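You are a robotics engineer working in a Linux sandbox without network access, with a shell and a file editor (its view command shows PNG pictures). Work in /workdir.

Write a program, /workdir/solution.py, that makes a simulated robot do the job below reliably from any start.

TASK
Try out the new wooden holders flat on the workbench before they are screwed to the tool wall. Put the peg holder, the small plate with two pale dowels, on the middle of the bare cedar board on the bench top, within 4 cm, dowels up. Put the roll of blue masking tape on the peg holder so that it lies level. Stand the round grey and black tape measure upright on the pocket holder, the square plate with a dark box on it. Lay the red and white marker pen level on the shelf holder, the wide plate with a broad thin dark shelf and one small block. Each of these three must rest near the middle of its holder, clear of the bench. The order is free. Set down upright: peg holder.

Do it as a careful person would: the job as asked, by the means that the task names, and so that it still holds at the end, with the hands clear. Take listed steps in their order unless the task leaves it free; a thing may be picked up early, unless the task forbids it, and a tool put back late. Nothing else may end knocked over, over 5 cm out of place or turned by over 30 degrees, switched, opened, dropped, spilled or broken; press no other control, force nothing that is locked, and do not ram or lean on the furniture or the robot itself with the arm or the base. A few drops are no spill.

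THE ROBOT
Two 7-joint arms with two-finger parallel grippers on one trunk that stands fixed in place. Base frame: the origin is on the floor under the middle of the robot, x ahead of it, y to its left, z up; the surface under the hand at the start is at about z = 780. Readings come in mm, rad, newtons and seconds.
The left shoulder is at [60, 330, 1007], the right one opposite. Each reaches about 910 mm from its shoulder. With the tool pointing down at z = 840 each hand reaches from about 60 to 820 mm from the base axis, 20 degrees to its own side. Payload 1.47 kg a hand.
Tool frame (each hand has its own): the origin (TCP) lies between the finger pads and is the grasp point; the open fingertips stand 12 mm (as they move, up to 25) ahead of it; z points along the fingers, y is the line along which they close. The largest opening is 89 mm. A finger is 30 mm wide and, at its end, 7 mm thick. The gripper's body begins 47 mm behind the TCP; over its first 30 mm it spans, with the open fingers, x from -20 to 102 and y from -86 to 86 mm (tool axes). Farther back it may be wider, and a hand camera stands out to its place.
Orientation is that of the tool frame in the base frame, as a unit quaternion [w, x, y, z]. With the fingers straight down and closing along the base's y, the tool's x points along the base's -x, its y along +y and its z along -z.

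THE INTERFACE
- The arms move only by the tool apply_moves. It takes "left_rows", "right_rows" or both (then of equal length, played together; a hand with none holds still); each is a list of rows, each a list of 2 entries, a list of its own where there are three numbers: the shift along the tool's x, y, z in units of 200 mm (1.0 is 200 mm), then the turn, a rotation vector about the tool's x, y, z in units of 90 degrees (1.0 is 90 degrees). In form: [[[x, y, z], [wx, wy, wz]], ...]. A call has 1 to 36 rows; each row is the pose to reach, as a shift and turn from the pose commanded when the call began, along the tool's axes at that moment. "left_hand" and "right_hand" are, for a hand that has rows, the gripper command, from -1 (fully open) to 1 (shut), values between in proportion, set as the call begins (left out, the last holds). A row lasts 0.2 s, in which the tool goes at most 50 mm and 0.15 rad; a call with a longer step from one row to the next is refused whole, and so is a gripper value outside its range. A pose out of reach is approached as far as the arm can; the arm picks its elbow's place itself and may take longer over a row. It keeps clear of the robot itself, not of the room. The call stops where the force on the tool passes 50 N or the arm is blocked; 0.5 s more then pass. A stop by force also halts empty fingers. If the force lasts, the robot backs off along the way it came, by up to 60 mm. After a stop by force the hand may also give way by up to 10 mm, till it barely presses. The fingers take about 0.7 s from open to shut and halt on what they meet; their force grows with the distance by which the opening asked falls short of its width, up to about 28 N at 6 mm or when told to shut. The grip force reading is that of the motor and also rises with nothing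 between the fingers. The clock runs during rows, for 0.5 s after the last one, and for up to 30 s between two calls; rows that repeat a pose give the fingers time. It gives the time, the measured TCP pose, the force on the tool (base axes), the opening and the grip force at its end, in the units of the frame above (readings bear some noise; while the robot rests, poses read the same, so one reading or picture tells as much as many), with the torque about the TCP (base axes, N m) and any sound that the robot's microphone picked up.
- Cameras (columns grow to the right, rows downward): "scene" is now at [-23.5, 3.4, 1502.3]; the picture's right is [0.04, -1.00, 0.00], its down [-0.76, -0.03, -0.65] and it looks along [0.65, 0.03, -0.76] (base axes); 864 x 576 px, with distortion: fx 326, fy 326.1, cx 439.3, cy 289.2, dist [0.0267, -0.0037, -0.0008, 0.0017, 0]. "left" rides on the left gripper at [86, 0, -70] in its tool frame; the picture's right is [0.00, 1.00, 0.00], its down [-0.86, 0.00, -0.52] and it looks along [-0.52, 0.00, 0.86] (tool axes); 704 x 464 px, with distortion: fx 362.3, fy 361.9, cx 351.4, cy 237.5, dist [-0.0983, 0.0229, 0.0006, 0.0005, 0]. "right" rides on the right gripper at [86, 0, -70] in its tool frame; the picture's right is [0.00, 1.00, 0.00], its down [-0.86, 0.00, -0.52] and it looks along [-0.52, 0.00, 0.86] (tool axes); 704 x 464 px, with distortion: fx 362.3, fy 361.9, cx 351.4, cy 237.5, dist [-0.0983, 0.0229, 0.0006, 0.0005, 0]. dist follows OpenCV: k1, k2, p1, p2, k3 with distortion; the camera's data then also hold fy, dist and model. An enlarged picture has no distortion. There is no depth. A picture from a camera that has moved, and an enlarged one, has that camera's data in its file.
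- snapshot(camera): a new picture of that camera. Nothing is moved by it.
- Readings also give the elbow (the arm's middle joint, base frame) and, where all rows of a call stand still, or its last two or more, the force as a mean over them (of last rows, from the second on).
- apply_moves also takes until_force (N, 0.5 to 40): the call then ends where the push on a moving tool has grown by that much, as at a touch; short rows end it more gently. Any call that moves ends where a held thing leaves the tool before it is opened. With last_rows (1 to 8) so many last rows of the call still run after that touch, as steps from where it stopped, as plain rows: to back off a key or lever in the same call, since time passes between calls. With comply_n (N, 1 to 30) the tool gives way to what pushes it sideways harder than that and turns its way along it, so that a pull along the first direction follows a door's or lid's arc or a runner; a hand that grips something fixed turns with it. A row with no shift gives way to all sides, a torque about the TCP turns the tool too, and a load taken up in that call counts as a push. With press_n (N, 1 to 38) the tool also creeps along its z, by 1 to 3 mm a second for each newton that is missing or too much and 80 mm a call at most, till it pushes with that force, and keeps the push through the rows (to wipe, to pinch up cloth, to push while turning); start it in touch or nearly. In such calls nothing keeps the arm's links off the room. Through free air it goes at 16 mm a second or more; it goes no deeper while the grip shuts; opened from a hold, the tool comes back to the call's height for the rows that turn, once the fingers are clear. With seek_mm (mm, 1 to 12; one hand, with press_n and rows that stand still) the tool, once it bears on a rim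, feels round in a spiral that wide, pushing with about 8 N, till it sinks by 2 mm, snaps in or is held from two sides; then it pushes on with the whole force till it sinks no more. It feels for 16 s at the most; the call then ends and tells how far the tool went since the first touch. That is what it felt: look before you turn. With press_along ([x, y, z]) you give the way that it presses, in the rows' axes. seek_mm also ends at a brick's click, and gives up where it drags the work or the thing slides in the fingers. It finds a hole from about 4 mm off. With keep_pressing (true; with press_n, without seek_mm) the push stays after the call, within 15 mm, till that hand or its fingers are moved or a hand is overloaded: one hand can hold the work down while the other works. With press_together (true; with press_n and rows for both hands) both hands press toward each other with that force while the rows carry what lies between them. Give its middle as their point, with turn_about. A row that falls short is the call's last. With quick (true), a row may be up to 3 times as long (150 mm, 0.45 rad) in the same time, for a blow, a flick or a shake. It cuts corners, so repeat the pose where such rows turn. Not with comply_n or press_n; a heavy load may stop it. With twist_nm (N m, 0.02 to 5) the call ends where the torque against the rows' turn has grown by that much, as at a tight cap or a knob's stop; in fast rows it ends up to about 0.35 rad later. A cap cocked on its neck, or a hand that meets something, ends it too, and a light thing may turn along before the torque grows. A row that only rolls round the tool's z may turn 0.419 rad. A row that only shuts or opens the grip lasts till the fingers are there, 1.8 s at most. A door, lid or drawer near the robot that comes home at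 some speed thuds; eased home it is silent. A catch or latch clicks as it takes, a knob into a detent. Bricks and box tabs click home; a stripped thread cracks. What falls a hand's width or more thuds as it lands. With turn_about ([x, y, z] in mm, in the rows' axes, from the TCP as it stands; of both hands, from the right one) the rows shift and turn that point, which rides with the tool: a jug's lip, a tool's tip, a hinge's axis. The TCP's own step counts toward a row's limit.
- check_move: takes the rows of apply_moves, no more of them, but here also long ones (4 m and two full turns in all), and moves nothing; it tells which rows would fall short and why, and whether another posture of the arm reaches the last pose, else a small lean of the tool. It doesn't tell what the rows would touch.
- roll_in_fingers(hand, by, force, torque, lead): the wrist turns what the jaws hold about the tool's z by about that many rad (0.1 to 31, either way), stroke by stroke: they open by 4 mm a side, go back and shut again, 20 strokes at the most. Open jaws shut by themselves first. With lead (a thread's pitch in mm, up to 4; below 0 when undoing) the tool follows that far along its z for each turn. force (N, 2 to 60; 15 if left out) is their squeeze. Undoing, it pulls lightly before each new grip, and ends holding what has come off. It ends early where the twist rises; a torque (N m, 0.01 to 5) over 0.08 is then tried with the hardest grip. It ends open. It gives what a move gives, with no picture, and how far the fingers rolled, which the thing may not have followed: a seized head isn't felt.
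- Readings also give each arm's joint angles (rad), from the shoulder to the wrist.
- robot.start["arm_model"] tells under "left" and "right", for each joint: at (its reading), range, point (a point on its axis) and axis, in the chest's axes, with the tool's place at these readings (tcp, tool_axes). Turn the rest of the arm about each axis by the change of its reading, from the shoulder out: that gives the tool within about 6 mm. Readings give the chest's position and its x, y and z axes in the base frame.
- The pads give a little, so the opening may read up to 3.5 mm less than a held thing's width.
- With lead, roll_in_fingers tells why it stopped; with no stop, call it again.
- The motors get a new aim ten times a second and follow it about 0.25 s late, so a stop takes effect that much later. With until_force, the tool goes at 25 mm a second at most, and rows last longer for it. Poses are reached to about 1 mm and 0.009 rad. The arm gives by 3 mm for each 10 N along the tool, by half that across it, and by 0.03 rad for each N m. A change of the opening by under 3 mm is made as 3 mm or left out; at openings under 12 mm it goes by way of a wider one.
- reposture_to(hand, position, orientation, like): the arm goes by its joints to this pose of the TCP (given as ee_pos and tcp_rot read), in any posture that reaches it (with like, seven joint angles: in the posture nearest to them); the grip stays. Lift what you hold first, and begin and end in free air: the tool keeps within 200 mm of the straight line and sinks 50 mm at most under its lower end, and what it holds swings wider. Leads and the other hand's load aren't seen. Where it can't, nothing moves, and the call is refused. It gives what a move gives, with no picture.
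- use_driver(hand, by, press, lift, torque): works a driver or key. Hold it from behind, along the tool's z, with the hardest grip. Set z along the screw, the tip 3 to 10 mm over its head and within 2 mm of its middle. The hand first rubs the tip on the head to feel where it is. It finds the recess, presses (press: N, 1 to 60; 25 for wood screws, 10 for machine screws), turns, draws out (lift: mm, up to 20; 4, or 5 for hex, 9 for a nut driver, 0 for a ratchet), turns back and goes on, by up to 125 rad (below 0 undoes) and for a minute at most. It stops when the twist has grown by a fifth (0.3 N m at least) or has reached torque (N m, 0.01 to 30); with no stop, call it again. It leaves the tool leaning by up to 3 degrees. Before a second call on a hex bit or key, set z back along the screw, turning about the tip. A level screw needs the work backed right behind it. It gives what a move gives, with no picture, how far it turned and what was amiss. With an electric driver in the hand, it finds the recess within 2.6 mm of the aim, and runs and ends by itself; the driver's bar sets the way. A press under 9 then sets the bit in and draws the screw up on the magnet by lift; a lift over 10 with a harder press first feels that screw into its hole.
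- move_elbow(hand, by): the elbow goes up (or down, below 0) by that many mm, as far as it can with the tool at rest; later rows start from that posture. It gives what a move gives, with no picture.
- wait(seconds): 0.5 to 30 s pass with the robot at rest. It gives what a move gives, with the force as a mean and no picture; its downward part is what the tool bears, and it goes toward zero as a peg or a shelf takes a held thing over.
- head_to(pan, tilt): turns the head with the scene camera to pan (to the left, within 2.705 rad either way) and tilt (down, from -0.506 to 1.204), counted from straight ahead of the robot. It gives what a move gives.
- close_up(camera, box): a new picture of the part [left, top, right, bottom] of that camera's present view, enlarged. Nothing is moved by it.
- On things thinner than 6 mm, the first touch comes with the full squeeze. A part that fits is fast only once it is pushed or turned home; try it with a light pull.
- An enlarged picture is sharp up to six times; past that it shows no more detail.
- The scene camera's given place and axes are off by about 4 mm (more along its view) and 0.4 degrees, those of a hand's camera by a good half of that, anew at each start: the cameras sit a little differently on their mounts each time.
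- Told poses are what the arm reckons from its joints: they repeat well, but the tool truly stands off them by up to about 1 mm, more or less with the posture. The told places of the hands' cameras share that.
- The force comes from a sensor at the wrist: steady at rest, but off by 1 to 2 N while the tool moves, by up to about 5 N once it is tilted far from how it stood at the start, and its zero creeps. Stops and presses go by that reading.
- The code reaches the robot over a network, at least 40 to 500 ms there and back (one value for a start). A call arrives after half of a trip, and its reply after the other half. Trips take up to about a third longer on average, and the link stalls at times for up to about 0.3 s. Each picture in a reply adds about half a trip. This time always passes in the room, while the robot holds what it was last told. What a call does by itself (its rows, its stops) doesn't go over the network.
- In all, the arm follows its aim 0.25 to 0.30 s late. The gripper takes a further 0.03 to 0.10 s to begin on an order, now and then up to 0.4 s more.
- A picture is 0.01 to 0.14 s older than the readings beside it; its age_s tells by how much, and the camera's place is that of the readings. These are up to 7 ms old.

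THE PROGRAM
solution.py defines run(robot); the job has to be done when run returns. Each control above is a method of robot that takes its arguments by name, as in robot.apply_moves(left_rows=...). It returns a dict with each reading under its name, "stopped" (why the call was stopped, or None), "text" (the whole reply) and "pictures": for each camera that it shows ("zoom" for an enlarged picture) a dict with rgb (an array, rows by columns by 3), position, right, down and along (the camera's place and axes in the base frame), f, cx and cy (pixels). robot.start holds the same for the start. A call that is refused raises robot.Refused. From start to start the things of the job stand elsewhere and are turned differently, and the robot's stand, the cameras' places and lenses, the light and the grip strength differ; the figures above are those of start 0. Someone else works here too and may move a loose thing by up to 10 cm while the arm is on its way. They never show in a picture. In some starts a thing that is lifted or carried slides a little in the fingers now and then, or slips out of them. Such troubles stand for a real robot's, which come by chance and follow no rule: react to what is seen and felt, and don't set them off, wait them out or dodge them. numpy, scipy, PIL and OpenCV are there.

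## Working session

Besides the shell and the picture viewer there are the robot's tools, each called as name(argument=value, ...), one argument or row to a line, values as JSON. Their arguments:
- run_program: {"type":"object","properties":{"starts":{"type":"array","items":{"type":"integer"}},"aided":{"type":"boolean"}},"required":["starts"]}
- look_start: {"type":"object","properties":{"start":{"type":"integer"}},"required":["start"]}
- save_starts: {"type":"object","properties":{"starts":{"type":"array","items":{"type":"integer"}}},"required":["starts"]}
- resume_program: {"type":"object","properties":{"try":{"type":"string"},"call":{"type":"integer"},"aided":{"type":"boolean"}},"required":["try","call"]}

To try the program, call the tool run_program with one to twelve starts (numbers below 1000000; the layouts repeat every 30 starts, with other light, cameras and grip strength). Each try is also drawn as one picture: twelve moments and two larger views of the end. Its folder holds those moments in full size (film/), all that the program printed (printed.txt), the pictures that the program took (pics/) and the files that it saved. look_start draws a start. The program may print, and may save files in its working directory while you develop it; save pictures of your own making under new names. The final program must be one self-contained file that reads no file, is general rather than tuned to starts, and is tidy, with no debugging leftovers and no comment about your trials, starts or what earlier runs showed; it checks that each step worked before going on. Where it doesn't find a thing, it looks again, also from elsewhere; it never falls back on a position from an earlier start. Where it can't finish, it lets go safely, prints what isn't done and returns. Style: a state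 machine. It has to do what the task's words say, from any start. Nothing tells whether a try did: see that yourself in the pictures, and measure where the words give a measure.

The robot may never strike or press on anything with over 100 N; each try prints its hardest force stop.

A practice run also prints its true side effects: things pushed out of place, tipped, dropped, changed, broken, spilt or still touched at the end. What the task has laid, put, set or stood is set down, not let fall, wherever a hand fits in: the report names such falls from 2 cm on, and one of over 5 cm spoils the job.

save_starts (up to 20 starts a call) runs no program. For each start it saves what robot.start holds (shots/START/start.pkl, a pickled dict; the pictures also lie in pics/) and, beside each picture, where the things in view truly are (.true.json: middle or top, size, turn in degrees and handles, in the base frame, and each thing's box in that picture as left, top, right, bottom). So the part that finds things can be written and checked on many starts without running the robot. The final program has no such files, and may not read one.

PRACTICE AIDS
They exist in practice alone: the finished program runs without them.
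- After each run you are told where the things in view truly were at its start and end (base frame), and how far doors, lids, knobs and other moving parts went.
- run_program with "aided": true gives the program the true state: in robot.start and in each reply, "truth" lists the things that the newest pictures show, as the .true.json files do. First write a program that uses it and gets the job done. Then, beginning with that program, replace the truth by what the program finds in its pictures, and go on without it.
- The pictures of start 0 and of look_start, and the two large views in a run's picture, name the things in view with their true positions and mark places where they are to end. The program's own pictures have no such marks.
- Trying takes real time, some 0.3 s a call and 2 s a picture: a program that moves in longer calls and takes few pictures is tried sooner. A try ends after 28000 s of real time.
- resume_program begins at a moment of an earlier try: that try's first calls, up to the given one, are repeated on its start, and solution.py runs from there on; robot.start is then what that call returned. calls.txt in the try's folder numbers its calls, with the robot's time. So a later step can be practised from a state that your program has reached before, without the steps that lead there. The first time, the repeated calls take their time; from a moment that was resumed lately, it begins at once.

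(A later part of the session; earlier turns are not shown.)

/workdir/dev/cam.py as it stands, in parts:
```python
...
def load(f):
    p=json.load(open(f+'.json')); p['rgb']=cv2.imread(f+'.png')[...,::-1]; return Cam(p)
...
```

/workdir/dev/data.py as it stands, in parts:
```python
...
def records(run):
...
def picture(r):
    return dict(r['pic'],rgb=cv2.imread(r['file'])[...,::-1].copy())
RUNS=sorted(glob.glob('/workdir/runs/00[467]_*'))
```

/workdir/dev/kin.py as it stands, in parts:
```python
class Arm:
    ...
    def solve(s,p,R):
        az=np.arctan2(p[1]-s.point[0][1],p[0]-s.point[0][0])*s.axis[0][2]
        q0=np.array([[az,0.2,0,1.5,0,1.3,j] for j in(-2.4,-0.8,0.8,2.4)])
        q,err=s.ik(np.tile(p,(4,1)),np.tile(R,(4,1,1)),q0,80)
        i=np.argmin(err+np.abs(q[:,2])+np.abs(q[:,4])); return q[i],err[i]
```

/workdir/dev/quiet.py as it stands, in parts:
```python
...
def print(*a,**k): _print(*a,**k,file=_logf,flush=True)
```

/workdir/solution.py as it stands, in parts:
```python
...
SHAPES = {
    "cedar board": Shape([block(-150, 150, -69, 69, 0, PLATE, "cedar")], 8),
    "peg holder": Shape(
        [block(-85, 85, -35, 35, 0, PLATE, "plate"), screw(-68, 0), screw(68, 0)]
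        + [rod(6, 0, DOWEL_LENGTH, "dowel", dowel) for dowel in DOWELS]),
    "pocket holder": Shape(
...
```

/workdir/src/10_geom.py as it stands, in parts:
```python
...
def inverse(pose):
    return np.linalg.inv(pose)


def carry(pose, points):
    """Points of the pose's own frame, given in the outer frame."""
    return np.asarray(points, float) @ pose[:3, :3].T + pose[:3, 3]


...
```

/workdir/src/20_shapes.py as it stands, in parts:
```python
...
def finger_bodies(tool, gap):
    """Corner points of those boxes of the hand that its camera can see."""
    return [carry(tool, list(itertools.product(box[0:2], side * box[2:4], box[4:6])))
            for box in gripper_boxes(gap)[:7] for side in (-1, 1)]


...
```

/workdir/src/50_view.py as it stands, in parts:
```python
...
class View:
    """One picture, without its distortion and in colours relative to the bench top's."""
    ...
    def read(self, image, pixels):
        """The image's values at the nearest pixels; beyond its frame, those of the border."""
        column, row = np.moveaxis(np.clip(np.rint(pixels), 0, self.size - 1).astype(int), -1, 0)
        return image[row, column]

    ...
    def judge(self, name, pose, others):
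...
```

View /workdir/v/a.png

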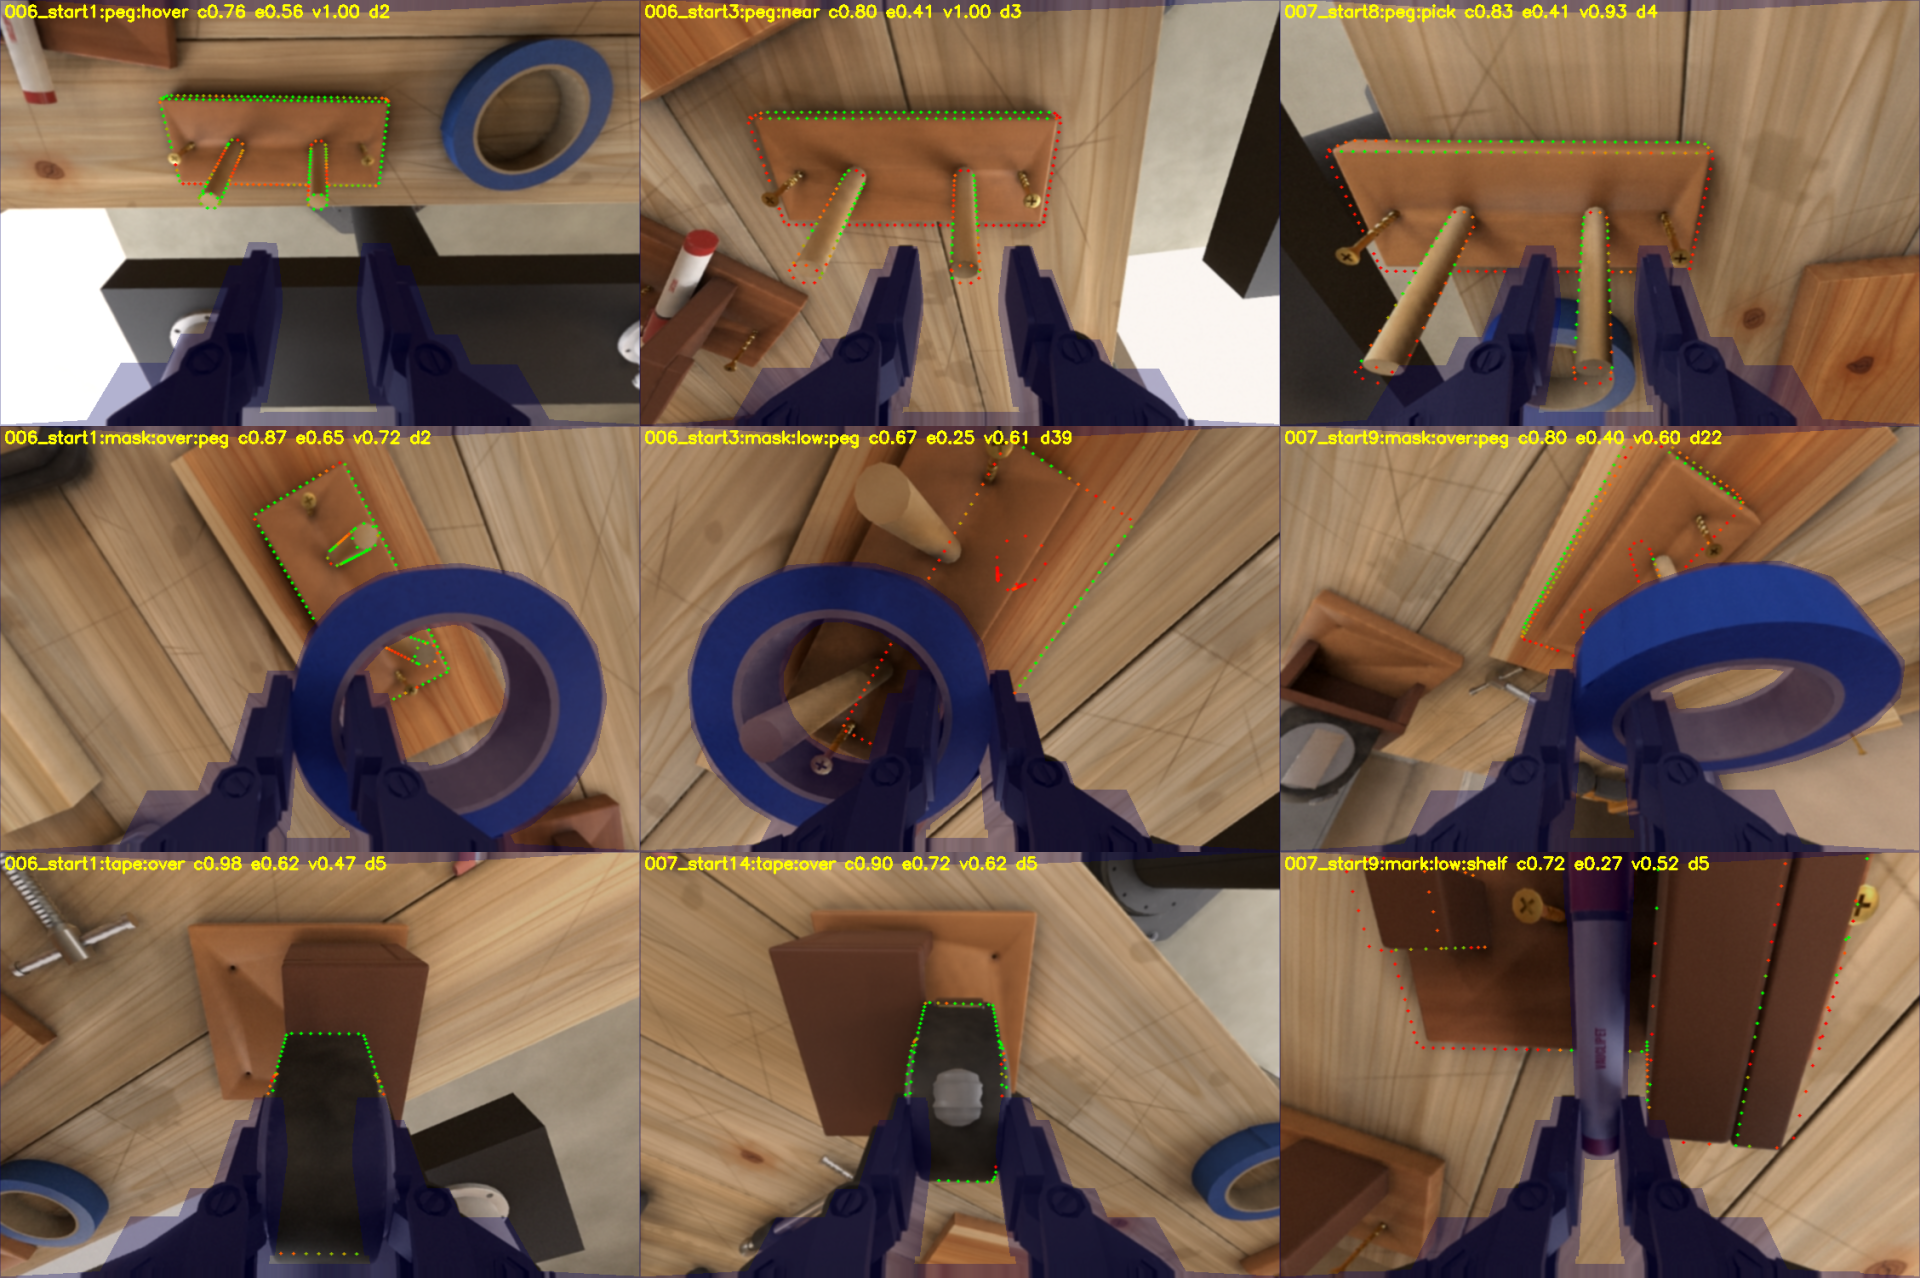

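```bash
cd /workdir; cat > dev/tcal.py <<'E'
exec(open('/workdir/dev/ov.py').read())
half=int(sys.argv[1]); out=[]
for run in RUNS[1:][half::2]:
    for r in records(run):
        if not r['hand'] or r['phase'] in(None,'lost'): continue
        P=r['poses']; v=View(picture(r),P,finger_bodies(r['tool'],r['gap']))
        for n in set(r['seen']):
            if n not in P or r['truth'][n]['tilt']>1: continue
            others={m:p for m,p in P.items() if m!=n}
            if v.judge(n,P[n],others).in_view<.7: continue
            g=v.fit(n,P[n],others,np.array([8,8,8,.4,.4,1.5])); g=v.fit(n,g.pose,others,np.array([8,8,8,.3,.3,1.]))
            c=SHAPES[n].centre; back=inverse(r['tool'])
            out.append((run,r['hand'],n,carry(back,carry(P[n],c)),carry(back,carry(g.pose,c)),carry(back,v.eye),g.edges,r['phase'],v.axes@r['tool'][:3,:3]))
pickle.dump(out,open(f'/workdir/v/cal{half}.pkl','wb'))
E
cat > dev/tcal2.py <<'E'
import pickle,numpy as np
np.set_printoptions(precision=1,suppress=True,linewidth=200)
D=[d for h in(0,1) for d in pickle.load(open(f'/workdir/v/cal{h}.pkl','rb')) if d[6]>.45]
cams=sorted({d[:2] for d in D}); names=sorted({d[2] for d in D}); nc=len(cams)
A=[];b=[]
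for run,h,n,t,f,eye,e,ph,ax in D:
    M=np.zeros((3,6*nc+len(names))); i=cams.index((run,h)); l=t-eye
    M[:,6*i:6*i+3]=np.eye(3); M[:,6*i+3:6*i+6]=np.cross(np.eye(3),l).T*np.pi/180; M[:,6*nc+names.index(n)]=l/100
    u=l/np.linalg.norm(l); W=np.eye(3)-(1-.4*min(1,200/np.linalg.norm(l)))*np.outer(u,u)
    A.append(W@M); b.append(W@(f-t))
A=np.vstack(A);b=np.concatenate(b); w=np.ones(len(b)); pr=np.diag(np.r_[np.tile([.1,.1,.1,1.5,1.5,1.5],nc),np.zeros(len(names))])
for _ in range(6):
    x=np.linalg.solve(A.T*w@A+pr**2,A.T@(w*b)); r=A@x-b; w=1/(1+(r/1.0)**2)
print('res',np.percentile(np.abs(r),[50,90]),len(D)); print(dict(zip(names,x[6*nc:].round(2).tolist())))
C=x[:6*nc].reshape(-1,6); eyes={d[:2]:d[5] for d in D}
for c,row in zip(cams,C): print(c[0][-11:],c[1],row[:3],row[3:].round(2).tolist(),'told',eyes[c],sum(d[:2]==c for d in D))
print('mean',C.mean(0),'std',C.std(0))
pickle.dump(dict(zip(cams,C)),open('/workdir/v/camerr.pkl','wb'))
E
time (OMP_NUM_THREADS=1 python3 dev/tcal.py 0 & OMP_NUM_THREADS=1 python3 dev/tcal.py 1; wait); python3 dev/tcal2.py
```

```text
res [0.4 1.2] 861
{'cedar board': 0.32, 'marker pen': 0.08, 'masking tape': -0.01, 'peg holder': 0.86, 'pocket holder': 0.66, 'shelf holder': 1.16, 'tape measure': 0.85}
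/006_start1 left [0.1 1.4 0.8] [0.43, -0.26, 0.33] told [ 86.2   0.6 -70. ] 34
/006_start1 right [3.5 2.3 1.1] [0.02, -0.14, 0.04] told [ 87.    0.1 -69.7] 15
/006_start2 left [-3.9 -2.9  3.2] [0.11, -0.17, -0.16] told [ 86.9  -0.5 -69.9] 36
/006_start2 right [ 0.9  0.2 -6.5] [-0.13, 0.24, 0.03] told [ 85.   -1.4 -69.7] 7
/006_start3 left [-0.5  1.6  4.1] [-0.18, 0.25, 0.0] told [ 86.4   0.8 -69.9] 37
/006_start3 right [ 2.9 -4.  -4. ] [0.05, -0.07, 0.2] told [ 88.1  -1.  -69.7] 11
/006_start4 left [-5.2  0.8  4.6] [-0.07, 0.43, 0.2] told [ 85.7  -0.5 -69.8] 40
/006_start4 right [-2.   2.5  0.9] [0.16, 0.0, 0.05] told [ 86.2   0.7 -69.8] 4
/006_start5 left [ 0.4 -3.2  4. ] [0.19, 0.05, -0.19] told [ 85.2   0.2 -69.5] 45
/006_start5 right [ 0.3 -2.2  0.1] [0.06, 0.13, -0.2] told [ 85.   -1.1 -70. ] 10
/006_start6 left [-2.9  1.9  2.1] [0.16, 0.16, 0.06] told [ 86.3   0.5 -70. ] 32
/006_start6 right [ 4.   1.9 -1.1] [-0.06, 0.2, 0.04] told [ 86.6   0.5 -70.6] 13
007_start10 left [-1.7 -2.6  2.5] [0.17, 0.08, -0.33] told [ 85.   -0.2 -70.6] 36
007_start10 right [ 0.6  1.2 -0.1] [-0.07, -0.22, 0.06] told [ 85.    0.1 -70. ] 16
007_start11 left [ 0.6  3.8 -3.6] [0.1, -0.04, -0.23] told [ 85.8   0.8 -70. ] 34
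007_start11 right [-0.2 -0.4  2.4] [-0.03, 0.12, -0.08] told [ 86.3  -0.5 -70.5] 12
007_start12 left [-1.  -2.   3.3] [0.12, 0.01, -0.14] told [ 85.7  -1.4 -70.5] 35
007_start12 right [ 0.7 -1.   0.6] [-0.01, 0.22, 0.2] told [ 85.3   1.5 -69.8] 21
007_start13 left [ 3.7  1.1 -4.4] [0.12, 0.54, 0.15] told [ 86.3   0.9 -69.5] 18
007_start13 right [-4.3  1.   0.2] [0.17, 0.19, -0.08] told [ 84.4  -0.9 -70.2] 32
007_start14 left [ 2.3 -0.3  2.4] [-0.02, 0.37, 0.23] told [ 86.3   0.3 -70.1] 21
007_start14 right [ 3.2 -1.9 -0.9] [-0.15, 0.56, 0.37] told [ 84.8  -1.4 -69.5] 22
007_start15 left [-2.8  0.4  1.6] [0.14, -0.13, -0.48] told [ 86.5  -0.5 -70.5] 17
007_start15 right [3.6 0.9 4. ] [-0.24, -0.29, 0.43] told [ 88.2   0.2 -69.9] 26
007_start16 left [-1.5  2.6  6.6] [0.21, 0.12, 0.26] told [ 84.9   0.7 -69.9] 37
007_start16 right [-0.3 -2.7  2.8] [0.15, 0.28, -0.17] told [ 87.4   0.  -70.3] 18
007_start17 left [ 2.3 -0.1 -0.3] [0.28, -0.17, 0.16] told [ 85.9   0.7 -70.1] 22
007_start17 right [-2.5 -1.3  3.9] [0.18, 0.11, -0.03] told [ 85.   -0.5 -70.3] 22
/007_start4 left [-5.1  0.8  4.6] [-0.06, 0.41, 0.18] told [ 85.5  -0.8 -70.1] 57
/007_start4 right [-2.3  2.   3. ] [0.06, -0.2, 0.04] told [ 85.6   1.1 -69.8] 10
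/007_start7 left [-3.1 -0.8  1.9] [0.7, 0.05, 0.22] told [ 86.    0.6 -69.4] 17
/007_start7 right [ 3.6  0.6 -5.2] [0.11, 0.1, -0.26] told [ 86.7   1.6 -69.6] 26
/007_start8 left [0.5 5.2 5.1] [-0.11, 0.02, -0.01] told [ 85.5   0.9 -70. ] 1
/007_start8 right [-3.4 -2.3  2.5] [0.01, -0.03, -0.03] told [ 86.1  -1.4 -69.6] 34
/007_start9 left [ 0.6 -0.4  3.8] [0.16, 0.06, -0.07] told [ 84.4   0.  -69.9] 31
/007_start9 right [-0.6  0.3 -2.7] [0.15, 0.1, -0.11] told [ 86.8  -1.1 -69.6] 12
mean [-0.3  0.1  1.2  0.1  0.1  0. ] std [2.6 2.  3.1 0.2 0.2 0.2]
real	1m24.323s
user	2m39.121s
sys	0m0.830s
```

```bash
cd /workdir; ls -la src dev; wc -l src/*; cat src/10_geom.py src/20_shapes.py
```

```text
dev:
total 124
drwxr-xr-x 2 agent agent 4096 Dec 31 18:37 .
drwxr-xr-x 9 agent agent 4096 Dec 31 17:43 ..
-rw-r--r-- 1 agent agent 5020 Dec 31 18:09 aided1.py
-rw-r--r-- 1 agent agent 1736 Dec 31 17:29 base.py
-rw-r--r-- 1 agent agent 1341 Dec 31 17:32 cam.py
-rw-r--r-- 1 agent agent 1701 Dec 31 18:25 colstat.py
-rw-r--r-- 1 agent agent 1700 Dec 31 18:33 data.py
-rw-r--r-- 1 agent agent 1418 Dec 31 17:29 ex1.py
-rw-r--r-- 1 agent agent 2502 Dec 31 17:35 ex2.py
-rw-r--r-- 1 agent agent 1514 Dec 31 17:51 ex3.py
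-rw-r--r-- 1 agent agent  843 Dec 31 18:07 far.py
-rw-r--r-- 1 agent agent  892 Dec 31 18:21 inhand.py
-rw-r--r-- 1 agent agent 2043 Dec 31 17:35 kin.py
-rw-r--r-- 1 agent agent  709 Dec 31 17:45 lib.py
-rw-r--r-- 1 agent agent 2697 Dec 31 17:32 meas.py
-rw-r--r-- 1 agent agent 1814 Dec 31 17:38 meas2.py
-rw-r--r-- 1 agent agent 1315 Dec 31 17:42 meas3.py
-rw-r--r-- 1 agent agent  665 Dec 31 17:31 mont.py
-rw-r--r-- 1 agent agent 1275 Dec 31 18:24 ov.py
-rw-r--r-- 1 agent agent   96 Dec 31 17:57 quiet.py
-rw-r--r-- 1 agent agent 1289 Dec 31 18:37 show.py
-rw-r--r-- 1 agent agent  977 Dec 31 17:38 simik.py
-rw-r--r-- 1 agent agent 1723 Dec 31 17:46 spy.py
-rw-r--r-- 1 agent agent  863 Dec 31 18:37 tcal.py
-rw-r--r-- 1 agent agent 1220 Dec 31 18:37 tcal2.py
-rw-r--r-- 1 agent agent 1095 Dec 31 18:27 tfit.py
-rw-r--r-- 1 agent agent 2138 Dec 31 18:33 tnear.py
-rw-r--r-- 1 agent agent  569 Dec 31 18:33 tnear_show.py
-rw-r--r-- 1 agent agent 1262 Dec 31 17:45 tplan.py
-rw-r--r-- 1 agent agent  724 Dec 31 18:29 tsurvey.py

src:
total 76
drwxr-xr-x 2 agent agent  4096 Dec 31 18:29 .
drwxr-xr-x 9 agent agent  4096 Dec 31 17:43 ..
-rw-r--r-- 1 agent agent  2530 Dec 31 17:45 10_geom.py
-rw-r--r-- 1 agent agent 13296 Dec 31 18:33 20_shapes.py
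-rw-r--r-- 1 agent agent  4692 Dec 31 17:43 30_arm.py
-rw-r--r-- 1 agent agent 15208 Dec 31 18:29 40_plan.py
-rw-r--r-- 1 agent agent  9552 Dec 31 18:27 50_view.py
-rw-r--r-- 1 agent agent  6378 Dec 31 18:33 55_find.py
-rw-r--r-- 1 agent agent  2857 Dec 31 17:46 60_robot.py
   85 src/10_geom.py
  260 src/20_shapes.py
   85 src/30_arm.py
  305 src/40_plan.py
  170 src/50_view.py
  130 src/55_find.py
   69 src/60_robot.py
 1104 total
import functools
import itertools
from dataclasses import dataclass, replace

import cv2
import numpy as np
from scipy.spatial import cKDTree
from scipy.spatial.transform import Rotation

BENCH = 780.0     # height of the bench top
PLATE = 16.0      # thickness of the holders' plates and of the cedar board
HANDS = ("left", "right")


# ---------------------------------------------------------------------------
# Poses (4 x 4 matrices; mm, and degrees for turns)
# ---------------------------------------------------------------------------

def shift(x=0.0, y=0.0, z=0.0):
    pose = np.eye(4)
    pose[:3, 3] = x, y, z
    return pose


def turn(x=0.0, y=0.0, z=0.0):
    """A turn by the rotation vector (x, y, z)."""
    pose = np.eye(4)
    pose[:3, :3] = cv2.Rodrigues(np.radians([x, y, z]))[0]
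    return pose


def inverse(pose):
    return np.linalg.inv(pose)


def carry(pose, points):
    """Points of the pose's own frame, given in the outer frame."""
    return np.asarray(points, float) @ pose[:3, :3].T + pose[:3, 3]


def unit(v):
    return v / np.maximum(np.linalg.norm(v, axis=-1, keepdims=True), 1e-9)


def rotation_vector(rotation):
    return Rotation.from_matrix(rotation).as_rotvec()


def heading(pose):
    return np.degrees(np.arctan2(pose[1, 0], pose[0, 0]))


def slope(pose, axis=2):
    """Angle between one of the pose's axes and the vertical."""
    return np.degrees(np.arccos(np.clip(pose[2, axis], -1, 1)))


def distance(a, b):
    return np.linalg.norm(a[:3, 3] - b[:3, 3])


def angle_between(a, b):
    return np.degrees(np.linalg.norm(rotation_vector(a[:3, :3].T @ b[:3, :3])))


def raised(pose, z):
    return shift(z=z - pose[2, 3]) @ pose


def line(a, b, steps, spin=0.0):
    """Poses after a up to b; spin (+-360) takes the turn about the vertical the other way round."""
    t = np.arange(1, steps + 1)[:, None] / steps
    whole = b[:3, :3] @ a[:3, :3].T
    yaw = np.arctan2(whole[1, 0] - whole[0, 1], whole[0, 0] + whole[1, 1])
    rest = rotation_vector(turn(z=-np.degrees(yaw))[:3, :3] @ whole)
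    about_vertical = Rotation.from_rotvec(t * [0, 0, yaw + np.radians(spin)])
    poses = np.tile(np.eye(4), (steps, 1, 1))
    poses[:, :3, :3] = (about_vertical * Rotation.from_rotvec(t * rest)).as_matrix() @ a[:3, :3]
    poses[:, :3, 3] = a[:3, 3] + t * (b[:3, 3] - a[:3, 3])
    return poses


def steps_between(a, b, mm, degrees, spin=0.0):
    turned = abs(abs(spin) - angle_between(a, b))
    return int(max(1, np.ceil(distance(a, b) / mm), np.ceil(turned / degrees)))


# ---------------------------------------------------------------------------
# Shapes of the things
# ---------------------------------------------------------------------------

# Mean and spread of each colour's tone (brightness, red over green, green over blue; as logarithms,
# less those of the bench top).
TONES = {
    "bench": ((-0.1, 0.0, 0.0), (0.35, 0.05, 0.06)),
    "cedar": ((-0.15, 0.22, 0.2), (0.25, 0.07, 0.07)),
    "plate": ((-0.35, 0.23, 0.17), (0.28, 0.05, 0.06)),
    "red plate": ((-0.68, 0.285, 0.125), (0.3, 0.05, 0.06)),
    "dark wood": ((-0.82, 0.255, 0.015), (0.35, 0.06, 0.055)),
    "pale wood": ((0.0, 0.05, 0.08), (0.35, 0.06, 0.07)),
    "blue": ((-0.65, -0.48, -0.72), (0.5, 0.16, 0.2)),
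    "black": ((-1.1, -0.09, -0.17), (0.45, 0.08, 0.1)),
    "grey": ((-0.5, -0.12, -0.23), (0.45, 0.06, 0.08)),
    "white": ((0.15, -0.13, -0.23), (0.3, 0.06, 0.08)),
    "red": ((-0.6, 0.7, -0.13), (0.5, 0.17, 0.12)),
}
COLOURS = [*TONES, None]
GOLDEN = (5 ** 0.5 - 1) / 2


class Prism:
    """A convex outline (anticlockwise) drawn out along the z axis of its frame."""

    def __init__(self, outline, z0, z1, colour, frame=np.eye(4), solid=True, rims=(0, 1), sides=True):
        self.outline = np.asarray(outline, float)
        self.levels, self.colour, self.frame = (z0, z1), colour, frame
        self.solid, self.rims, self.sides = solid, rims, sides
        self.runs = np.roll(self.outline, -1, 0) - self.outline
        self.outward = unit(np.c_[self.runs[:, 1], -self.runs[:, 0], np.zeros(len(self.runs))])
        normals = np.vstack([self.outward, [0, 0, -1], [0, 0, 1]])
        offsets = np.r_[(self.outward[:, :2] * self.outline).sum(1), -z0, z1]
        self.normals = normals @ frame[:3, :3].T
        self.offsets = offsets + self.normals @ frame[:3, 3]
        self.corners = carry(frame, [(*xy, z) for xy in self.outline for z in self.levels])

    def border(self, step):
        """Evenly spaced points round the outline, and the side that each lies on."""
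        ends = np.r_[0, np.cumsum(np.linalg.norm(self.runs, axis=1))]
        count = max(8, round(ends[-1] / step))
        along = (np.arange(count) + 0.5) * ends[-1] / count
        side = np.searchsorted(ends, along) - 1
        share = (along - ends[side]) / np.diff(ends)[side]
        return self.outline[side] + self.runs[side] * share[:, None], side

    def spaced(self, low, high, step):
        count = max(1, round((high - low) / step))
        return low + (np.arange(count) + 0.5) * (high - low) / count

    def faces(self, step):
        """Points on the faces, with their normals."""
        border, side = self.border(step)
        rows = [(*xy, z, *self.outward[s]) for xy, s in zip(border, side) for z in self.spaced(*self.levels, step)]
        low, high = self.outline.min(0), self.outline.max(0)
        for xy in itertools.product(self.spaced(low[0], high[0], step), self.spaced(low[1], high[1], step)):
            if (((xy - self.outline) * self.outward[:, :2]).sum(1) < 0).all():
                rows += [(*xy, self.levels[0], 0, 0, -1), (*xy, self.levels[1], 0, 0, 1)]
        return self.placed(np.array(rows))

    def edges(self, step):
        """Points on the edges: place, direction, the two faces' normals; and whether the edge is sharp."""
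        border, side = self.border(step)
        rows, sharp = [], []
        for rim in self.rims:
            rows += [(*xy, self.levels[rim], *unit(self.runs[s]), 0, *self.outward[s], 0, 0, 2 * rim - 1)
                     for xy, s in zip(border, side)]
        sharp += [True] * len(rows)
        for corner in range(len(self.outline) if self.sides else 0):
            before, after = self.outward[corner - 1], self.outward[corner]
            for z in self.spaced(*self.levels, step):
                rows.append((*self.outline[corner], z, 0, 0, 1, *before, *after))
                sharp.append(before @ after < 0.5)
        return self.placed(np.array(rows).reshape(-1, 12)), np.array(sharp, bool)

    def placed(self, rows):
        vectors = rows.reshape(len(rows), rows.shape[1] // 3, 3) @ self.frame[:3, :3].T
        vectors[:, 0] += self.frame[:3, 3]
        return vectors


def block(x0, x1, y0, y1, z0, z1, colour, **options):
    return Prism([(x0, y0), (x1, y0), (x1, y1), (x0, y1)], z0, z1, colour, **options)


def arc(radius, degrees):
    return radius * np.c_[np.cos(np.radians(degrees)), np.sin(np.radians(degrees))]


def rod(radius, z0, z1, colour, frame=np.eye(4), corners=16, **options):
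    return Prism(arc(radius, np.arange(corners) * 360 / corners), z0, z1, colour, frame, **options)


def screw(x, y):
    return rod(4.5, PLATE, 50, None, shift(x, y), 8, rims=(), sides=False)


class Shape:
    """A rigid thing made of prisms, sampled for the planner and for the fit to pictures."""

    def __init__(self, parts, step=5.0, bore=0.0):
        self.solids = [part for part in parts if part.solid]
        faces = [part.faces(step) for part in self.solids]
        colours = np.repeat([COLOURS.index(part.colour) for part in self.solids], [len(each) for each in faces])
        faces = np.concatenate(faces)
        colours[np.linalg.norm(faces[:, 0, :2], axis=1) < bore] = COLOURS.index(None)
        outer = ~self.contains(faces[:, 0] + 0.5 * faces[:, 1])
        self.faces, self.face_colours = faces[outer], colours[outer]
        edges, sharp = zip(*(part.edges(step) for part in parts))
        colours = np.repeat([COLOURS.index(part.colour) for part in parts], [len(each) for each in edges])
        edges, sharp = np.concatenate(edges), np.concatenate(sharp)
        outer = ~self.contains(edges[:, 0] + 0.5 * unit(edges[:, 2] + edges[:, 3]), -0.2)
        self.edges, self.sharp, self.edge_colours = edges[outer], sharp[outer], colours[outer]
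        self.points = np.vstack([self.faces[:, 0], self.edges[self.sharp, 0]])
        self.centre = (self.points.min(0) + self.points.max(0)) / 2
        self.radius = np.linalg.norm(self.points - self.centre, axis=1).max()

    def shown_faces(self, eye, most):
        """Indices of face points that show from the eye, spread evenly over the picture."""
        facing = np.maximum((unit(eye - self.faces[:, 0]) * self.faces[:, 1]).sum(1) - 0.1, 0)
        facing[self.face_colours == COLOURS.index(None)] = 0
        facing /= np.sqrt(np.bincount(self.face_colours, facing) + 1)[self.face_colours]
        total = np.cumsum(facing)
        chosen = np.searchsorted(total, total[-1] * np.sort(np.arange(1, most + 1) * GOLDEN % 1))
        return chosen[~self.hides(eye, self.faces[chosen, 0] + 0.4 * self.faces[chosen, 1])]

    def shown_edges(self, eye, most):
        """Indices of edge points that show from the eye."""
        facing = ((eye - self.edges[:, :1]) * self.edges[:, 2:]).sum(2) > 0
        chosen = np.flatnonzero((facing[:, 0] != facing[:, 1]) | (facing.all(1) & self.sharp))
        chosen = chosen[::len(chosen) // most + 1]
        place, _, one, other = self.edges[chosen].transpose(1, 0, 2)
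        return chosen[~self.hides(eye, place + 0.5 * unit(one + other), -0.3)]

    def surroundings(self, eye, most, gap):
        """Points just outside the outline as the eye sees it, and the colour next to each."""
        chosen = self.shown_edges(eye, most)
        place, along, one, other = self.edges[chosen].transpose(1, 0, 2)
        across = unit(np.cross(along, place - eye))
        outside = place + gap * across * np.sign((across * (one + other)).sum(1, keepdims=True))
        free = ~self.hides(eye, 2 * outside - eye, gap / 2)
        return outside[free], self.edge_colours[chosen[free]]

    def bodies(self, pose):
        return [carry(pose, part.corners) for part in self.solids]

    def contains(self, points, margin=0.0):
        inside = np.zeros(len(points), bool)
        for part in self.solids:
            inside |= (points @ part.normals.T < part.offsets + margin).all(1)
        return inside

    def hides(self, eye, points, grown=0.0):
        """Whether the sight line from the eye to each point passes through the shape."""
        hidden = np.zeros(len(points), bool)
        rays = points - eye
        for part in self.solids:
            rate = rays @ part.normals.T
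            with np.errstate(divide="ignore", invalid="ignore"):
                reach = (part.offsets + grown - part.normals @ eye) / rate
            enter = np.where(rate < 0, reach, 0).max(1)
            leave = np.where(rate >= 0, reach, 1).min(1)
            hidden |= enter < np.minimum(leave, 1)
        return hidden


# Holders and the board have their origin under the plate's middle; the three loose things at their own middle.
DOWELS = [shift(x, 1, PLATE) @ turn(x=-8) for x in (-33, 33)]
DOWEL_LENGTH = 76.0
BOX_TOP = 76.0
ALONG_X, ALONG_Y = turn(y=90), turn(x=90)
SHAPES = {
    "cedar board": Shape(
        [block(-150, 150, -69, 55, 0, PLATE, "cedar"), block(-150, 150, 55, 69, 0, PLATE, "pale wood")], 8),
    "peg holder": Shape(
        [block(-85, 85, -35, 35, 0, PLATE, "plate"), screw(-68, 0), screw(68, 0)]
        + [rod(6, 0, DOWEL_LENGTH, "pale wood", dowel) for dowel in DOWELS]),
    "pocket holder": Shape(
        [block(-65, 65, -65, 65, 0, PLATE, "plate"), block(-55, 55, -59, 5, BOX_TOP - 10, BOX_TOP, "dark wood"),
         block(-55, 55, -59, -47, PLATE, BOX_TOP - 10, "dark wood", rims=(0,)),
         block(-55, -43, -47, 5, PLATE, BOX_TOP - 10, "dark wood", rims=(0,)),
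         block(43, 55, -47, 5, PLATE, BOX_TOP - 10, "dark wood", rims=(0,))]),
    "shelf holder": Shape(
        [block(-55, 55, -85, 85, 0, PLATE, "red plate"), block(-50, 50, 19.5, 36.5, PLATE, 86, "dark wood"),
         block(-50, 50, 36.5, 46.5, 74, 86, "dark wood"), block(-12, 12, -67, -43, PLATE, 46, "dark wood"),
         screw(0, -18), screw(0, 66)]),
    "masking tape": Shape(
        [Prism(np.vstack([arc(56, [a, a + 20]), arc(38.5, [a + 20, a])]), -12.3, 12.3, "blue", rims=(), sides=False)
         for a in range(0, 360, 20)]
        + [rod(56, -12.3, 12.3, "blue", corners=48, solid=False),
           rod(41, -12.3, 12.3, "blue", corners=48, solid=False, sides=False)], bore=42),
    "tape measure": Shape(
        [Prism(np.vstack([[(-35, -30), (-32, -33.5), (32, -33.5), (35, -30)], arc(34, range(0, 181, 15))]),
               -15.5, 15.5, "black", ALONG_Y),
         rod(28, -18, 18, "grey", ALONG_Y, 24)], 4),
    "marker pen": Shape(
        [rod(8.4, -67.5, -60, "red", ALONG_X), rod(8.5, -60, 19, "white", ALONG_X),
         rod(9, 19, 67.5, "red", ALONG_X)], 4),
}


FINGER_BOXES, BODY_BOXES = slice(0, 3), slice(3, None)


@functools.lru_cache(maxsize=None)
def gripper_boxes(gap):
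    """The hand as boxes (x0, x1, y0, y1, z0, z1) in the tool frame; each has a twin at -y."""
    half = gap / 2
    tip = fingertip(gap)
    corner_y = np.interp(gap, [0, 18, 33, 89], [52, 60, 67, 87])
    corner_z = np.interp(gap, [0, 18, 33, 89], [-35, -39, -44, -62])
    link_y, link_z = (half + 18 + corner_y) / 2, (tip - 43 + corner_z) / 2
    return np.array([
        (-16, 16, half, half + 7, tip - 41, tip - 2), (-13, 13, half, half + 7, tip - 2, tip),      # pad
        (-9, 9, half + 7, half + 14, tip - 43, tip - 7),                                          # finger
        (-14, 14, min(half + 4, 20), half + 18, -50, tip - 41),                                     # inner link
        (-7, 7, half, link_y, -90, tip - 45), (-7, 7, half, corner_y, -90, (link_z + corner_z) / 2),  # outer link
        (-23, 23, 0, 51, -80, -45), (-31, 31, 0, 51, -115, -80), (-38, 38, 0, 53, -200, -115),      # body
        (-55, -30, 0, 17, -117, -78),
        (75, 110, 0, 16, -98, -62), (30, 80, 0, 5, -130, -85)])                                     # camera


def fingertip(gap):
    """How far the fingertips stand ahead of the tool's origin."""
    return np.interp(gap, [0, 33, 60, 89], [25.5, 25, 21, 13])


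def gripper_clearance(tool, gap, points):
    """Smallest distance from the hand to any of the points (30 at the most)."""
    local = carry(inverse(tool), points)
    local[:, 1] = np.abs(local[:, 1])
    boxes = gripper_boxes(gap)
    low, high = boxes[:, 0::2], boxes[:, 1::2]
    local = local[((local > low.min(0) - 30) & (local < high.max(0) + 30)).all(1)]
    outside = np.maximum(low[:, None] - local, local - high[:, None])
    apart = np.linalg.norm(np.maximum(outside, 0), axis=2) + np.minimum(outside.max(2), 0)
    return apart.min(initial=30.0)


def gripper_lowest(tool, gap, parts=slice(None)):
    """Height of the lowest corner of the hand, or of some of its boxes."""
    boxes = gripper_boxes(gap)[parts]
    up = tool[2, :3] * [1, -np.sign(tool[2, 1]), 1]
    return tool[2, 3] + np.minimum(boxes[:, 0::2] * up, boxes[:, 1::2] * up).sum(1).min()


def finger_bodies(tool, gap):
    """Corner points of those boxes of the hand that its camera can see."""
    return [carry(tool, list(itertools.product(box[0:2], side * box[2:4], box[4:6])))
            for box in gripper_boxes(gap)[:7] for side in (-1, 1)]


@functools.lru_cache(maxsize=None)
def gripper_points(gap):
    """Points on the hand's forward faces, in the tool frame."""
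    return np.array([(x, side * y, z1) for x0, x1, y0, y1, _, z1 in gripper_boxes(gap)
                     for x in np.linspace(x0, x1, 3) for y in np.linspace(y0, y1, 3) for side in (-1, 1)])
```

```bash
cd /workdir; cat src/30_arm.py src/60_robot.py
```

```text
# ---------------------------------------------------------------------------
# Arm kinematics (all methods work on a batch of postures)
# ---------------------------------------------------------------------------

class Arm:
    LIMIT_MARGIN = 0.15
    PARKED = np.array([[-0.75, -0.75, 0.0, 2.3, 0.0, 1.55, 0.0]])

    def __init__(self, model, chest):
        self.at = np.array(model["at"])
        self.low, self.high = np.array(model["range"]).T
        self.points = np.array(model["point"]) + chest
        self.axes = unit(np.array(model["axis"]))
        self.crosses = [np.cross(np.eye(3), axis) for axis in self.axes]
        self.tool = shift(*(np.array(model["tcp"]) + chest))
        self.tool[:3, :3] = Rotation.from_matrix(np.array(model["tool_axes"]).T).as_matrix()
        self.shoulder, elbow, wrist = self.points[[0, 3, 4]]
        self.length = np.linalg.norm(elbow - self.shoulder) + np.linalg.norm(wrist - elbow)
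        wrist = carry(inverse(self.tool), wrist)
        self.wrist_back, self.wrist_aside = -wrist[2], np.hypot(*wrist[:2])

    def forward(self, q):
        """The tool's poses, and a point on each joint's axis with that axis."""
        rotation, offset = np.tile(np.eye(3), (len(q), 1, 1)), np.zeros((len(q), 3))
        points, axes = [], []
        for joint, cross in enumerate(self.crosses):
            points.append(rotation @ self.points[joint] + offset)
            axes.append(rotation @ self.axes[joint])
            by = (q[:, joint] - self.at[joint])[:, None, None]
            rotation = rotation @ (np.eye(3) + np.sin(by) * cross + (1 - np.cos(by)) * (cross @ cross))
            offset = points[-1] - rotation @ self.points[joint]
        moved = np.tile(np.eye(4), (len(q), 1, 1))
        moved[:, :3, :3], moved[:, :3, 3] = rotation, offset
        return moved @ self.tool, np.stack(points, 1), np.stack(axes, 1)

    def step(self, q, goals, drift=None):
        """The smallest joint step toward the goals, and how far (mm) the tool is from them."""
        tool, points, axes = self.forward(q)
        error = np.c_[(goals[:, :3, 3] - tool[:, :3, 3]) / 300,
                      rotation_vector(goals[:, :3, :3] @ tool[:, :3, :3].transpose(0, 2, 1))]
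        columns = np.concatenate([np.cross(axes, tool[:, None, :3, 3] - points) / 300, axes], 2)
        jacobian = columns.transpose(0, 2, 1)
        drift = np.zeros_like(q) if drift is None else drift
        wanted = error[..., None] - jacobian @ drift[..., None]
        change = (columns @ np.linalg.solve(jacobian @ columns + 5e-4 * np.eye(6), wanted))[..., 0] + drift
        change /= np.maximum(1, np.abs(change).max(1, keepdims=True) / 0.4)
        return q + change, 300 * np.linalg.norm(error, axis=1)

    def natural(self, goals):
        """Elbow-up postures for the goals, with the last joint's angle left unwrapped."""
        out = goals[:, :3, 3] - self.wrist_back * goals[:, :3, 2] - self.shoulder
        q = np.tile([0.0, 0.2, 0.0, 1.6, 0.0, 1.3, 0.0], (len(goals), 1))
        q[:, 0] = np.arctan2(out[:, 1], out[:, 0]) * self.axes[0, 2]
        tool, _, axes = self.forward(q)
        q[:, 6] = (rotation_vector(goals[:, :3, :3] @ tool[:, :3, :3].transpose(0, 2, 1)) * axes[:, 6]).sum(1)
        for remaining in range(30, 0, -1):
            q, _ = self.step(q, goals, -0.3 * q * [0, 0, remaining > 6, 0, 0, 0, 0])
        q[:, 6] = (q[:, 6] + np.pi) % (2 * np.pi) - np.pi
        return q

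    def follow(self, q, paths):
        """Postures along paths of poses as the robot takes them, and whether each path can be followed."""
        postures, good = [], np.ones(len(q), bool)
        for goals in paths.transpose(1, 0, 2, 3):
            before = q
            for _ in range(3):
                q, miss = self.step(q, goals)
            good &= (miss < 3) & (np.abs(q - before).max(1) < 0.9)
            good &= ((q > self.low + self.LIMIT_MARGIN) & (q < self.high - self.LIMIT_MARGIN)).all(1)
            postures.append(q)
        return np.stack(postures, 1), good

    def spare_reach(self, pose):
        """By how much the arm could stretch further at this pose."""
        back = self.shoulder - pose[:3, 3] + self.wrist_back * pose[:3, 2]
        along = back @ pose[:3, 2]
        return self.length - np.hypot(along, np.sqrt(back @ back - along ** 2) - self.wrist_aside)

    def links(self, q):
        """Points along the middle of the arm, from the elbow to the flange."""
        tool, points, _ = self.forward(q[None])
        chain = [points[0, 3], points[0, 4], carry(tool[0], [0, 0, -self.wrist_back]), points[0, 6]]
        return np.vstack([np.linspace(a, b, count) for a, b, count in zip(chain, chain[1:], (10, 3, 3))])


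# ---------------------------------------------------------------------------
# The robot's controls
# ---------------------------------------------------------------------------

class Body:
    """Moves the arms in poses of the base frame and keeps the newest readings."""
    MOST_ROWS = 36

    def __init__(self, robot):
        self.robot = robot
        self.readings = dict(robot.start)
        chest = np.array(robot.start["chest position"])
        self.arms = {hand: Arm(robot.start["arm_model"][hand], chest) for hand in HANDS}

    def call(self, control, **arguments):
        reply = getattr(self.robot, control)(**arguments)
        self.readings.update(reply)
        return reply

    def tool(self, hand):
        w, x, y, z = self.readings[hand + "_tcp_rot"]
        pose = shift(*self.readings[hand + "_ee_pos"])
        pose[:3, :3] = Rotation.from_quat([x, y, z, w]).as_matrix()
        return pose

    def posture(self, hand):
        return np.array(self.readings[hand + "_joint angles"])

    def gap(self, hand):
        return self.readings[hand + "_finger_gap"]

    def rows(self, hand, poses):
        relative = inverse(self.tool(hand)) @ poses
        turns = rotation_vector(relative[:, :3, :3]) / (np.pi / 2)
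        return [[(pose[:3, 3] / 200).tolist(), vector.tolist()] for pose, vector in zip(relative, turns)]

    def glide(self, hand, goal, mm=30.0, spin=0.0, force=None):
        """Goes straight to the goal at mm a row. Returns why the robot stopped short, or None."""
        start = self.tool(hand)
        poses = line(start, goal, steps_between(start, goal, mm, 6.0, spin), spin)
        guard = {} if force is None else {"until_force": force}
        for first in range(0, len(poses), 26):
            rows = self.rows(hand, poses[first:first + 26])
            stopped = self.call("apply_moves", **{hand + "_rows": rows}, **guard)["stopped"]
            if stopped:
                return stopped
        return None

    def set_gap(self, hand, gap):
        still = [[[0, 0, 0], [0, 0, 0]]] * 3
        return self.call("apply_moves", **{hand + "_rows": still, hand + "_hand": 1 - 2 * gap / 89})["stopped"]

    def reposture(self, hand, posture):
        pose = self.arms[hand].forward(posture[None])[0][0]
        x, y, z, w = Rotation.from_matrix(pose[:3, :3]).as_quat().tolist()
        return self.call("reposture_to", hand=hand, position=pose[:3, 3].tolist(), orientation=[w, x, y, z],
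                         like=posture.tolist())["stopped"]

    def rise(self, hand):
        tool = self.tool(hand)
        if gripper_lowest(tool, 89) < TRANSIT - 10:
            self.glide(hand, transit_pose(self.arms[hand], tool), 40)

    def park(self, hand):
        if np.abs(self.posture(hand) - Arm.PARKED[0]).max() > 0.2:
            self.rise(hand)
            self.reposture(hand, Arm.PARKED[0])
```

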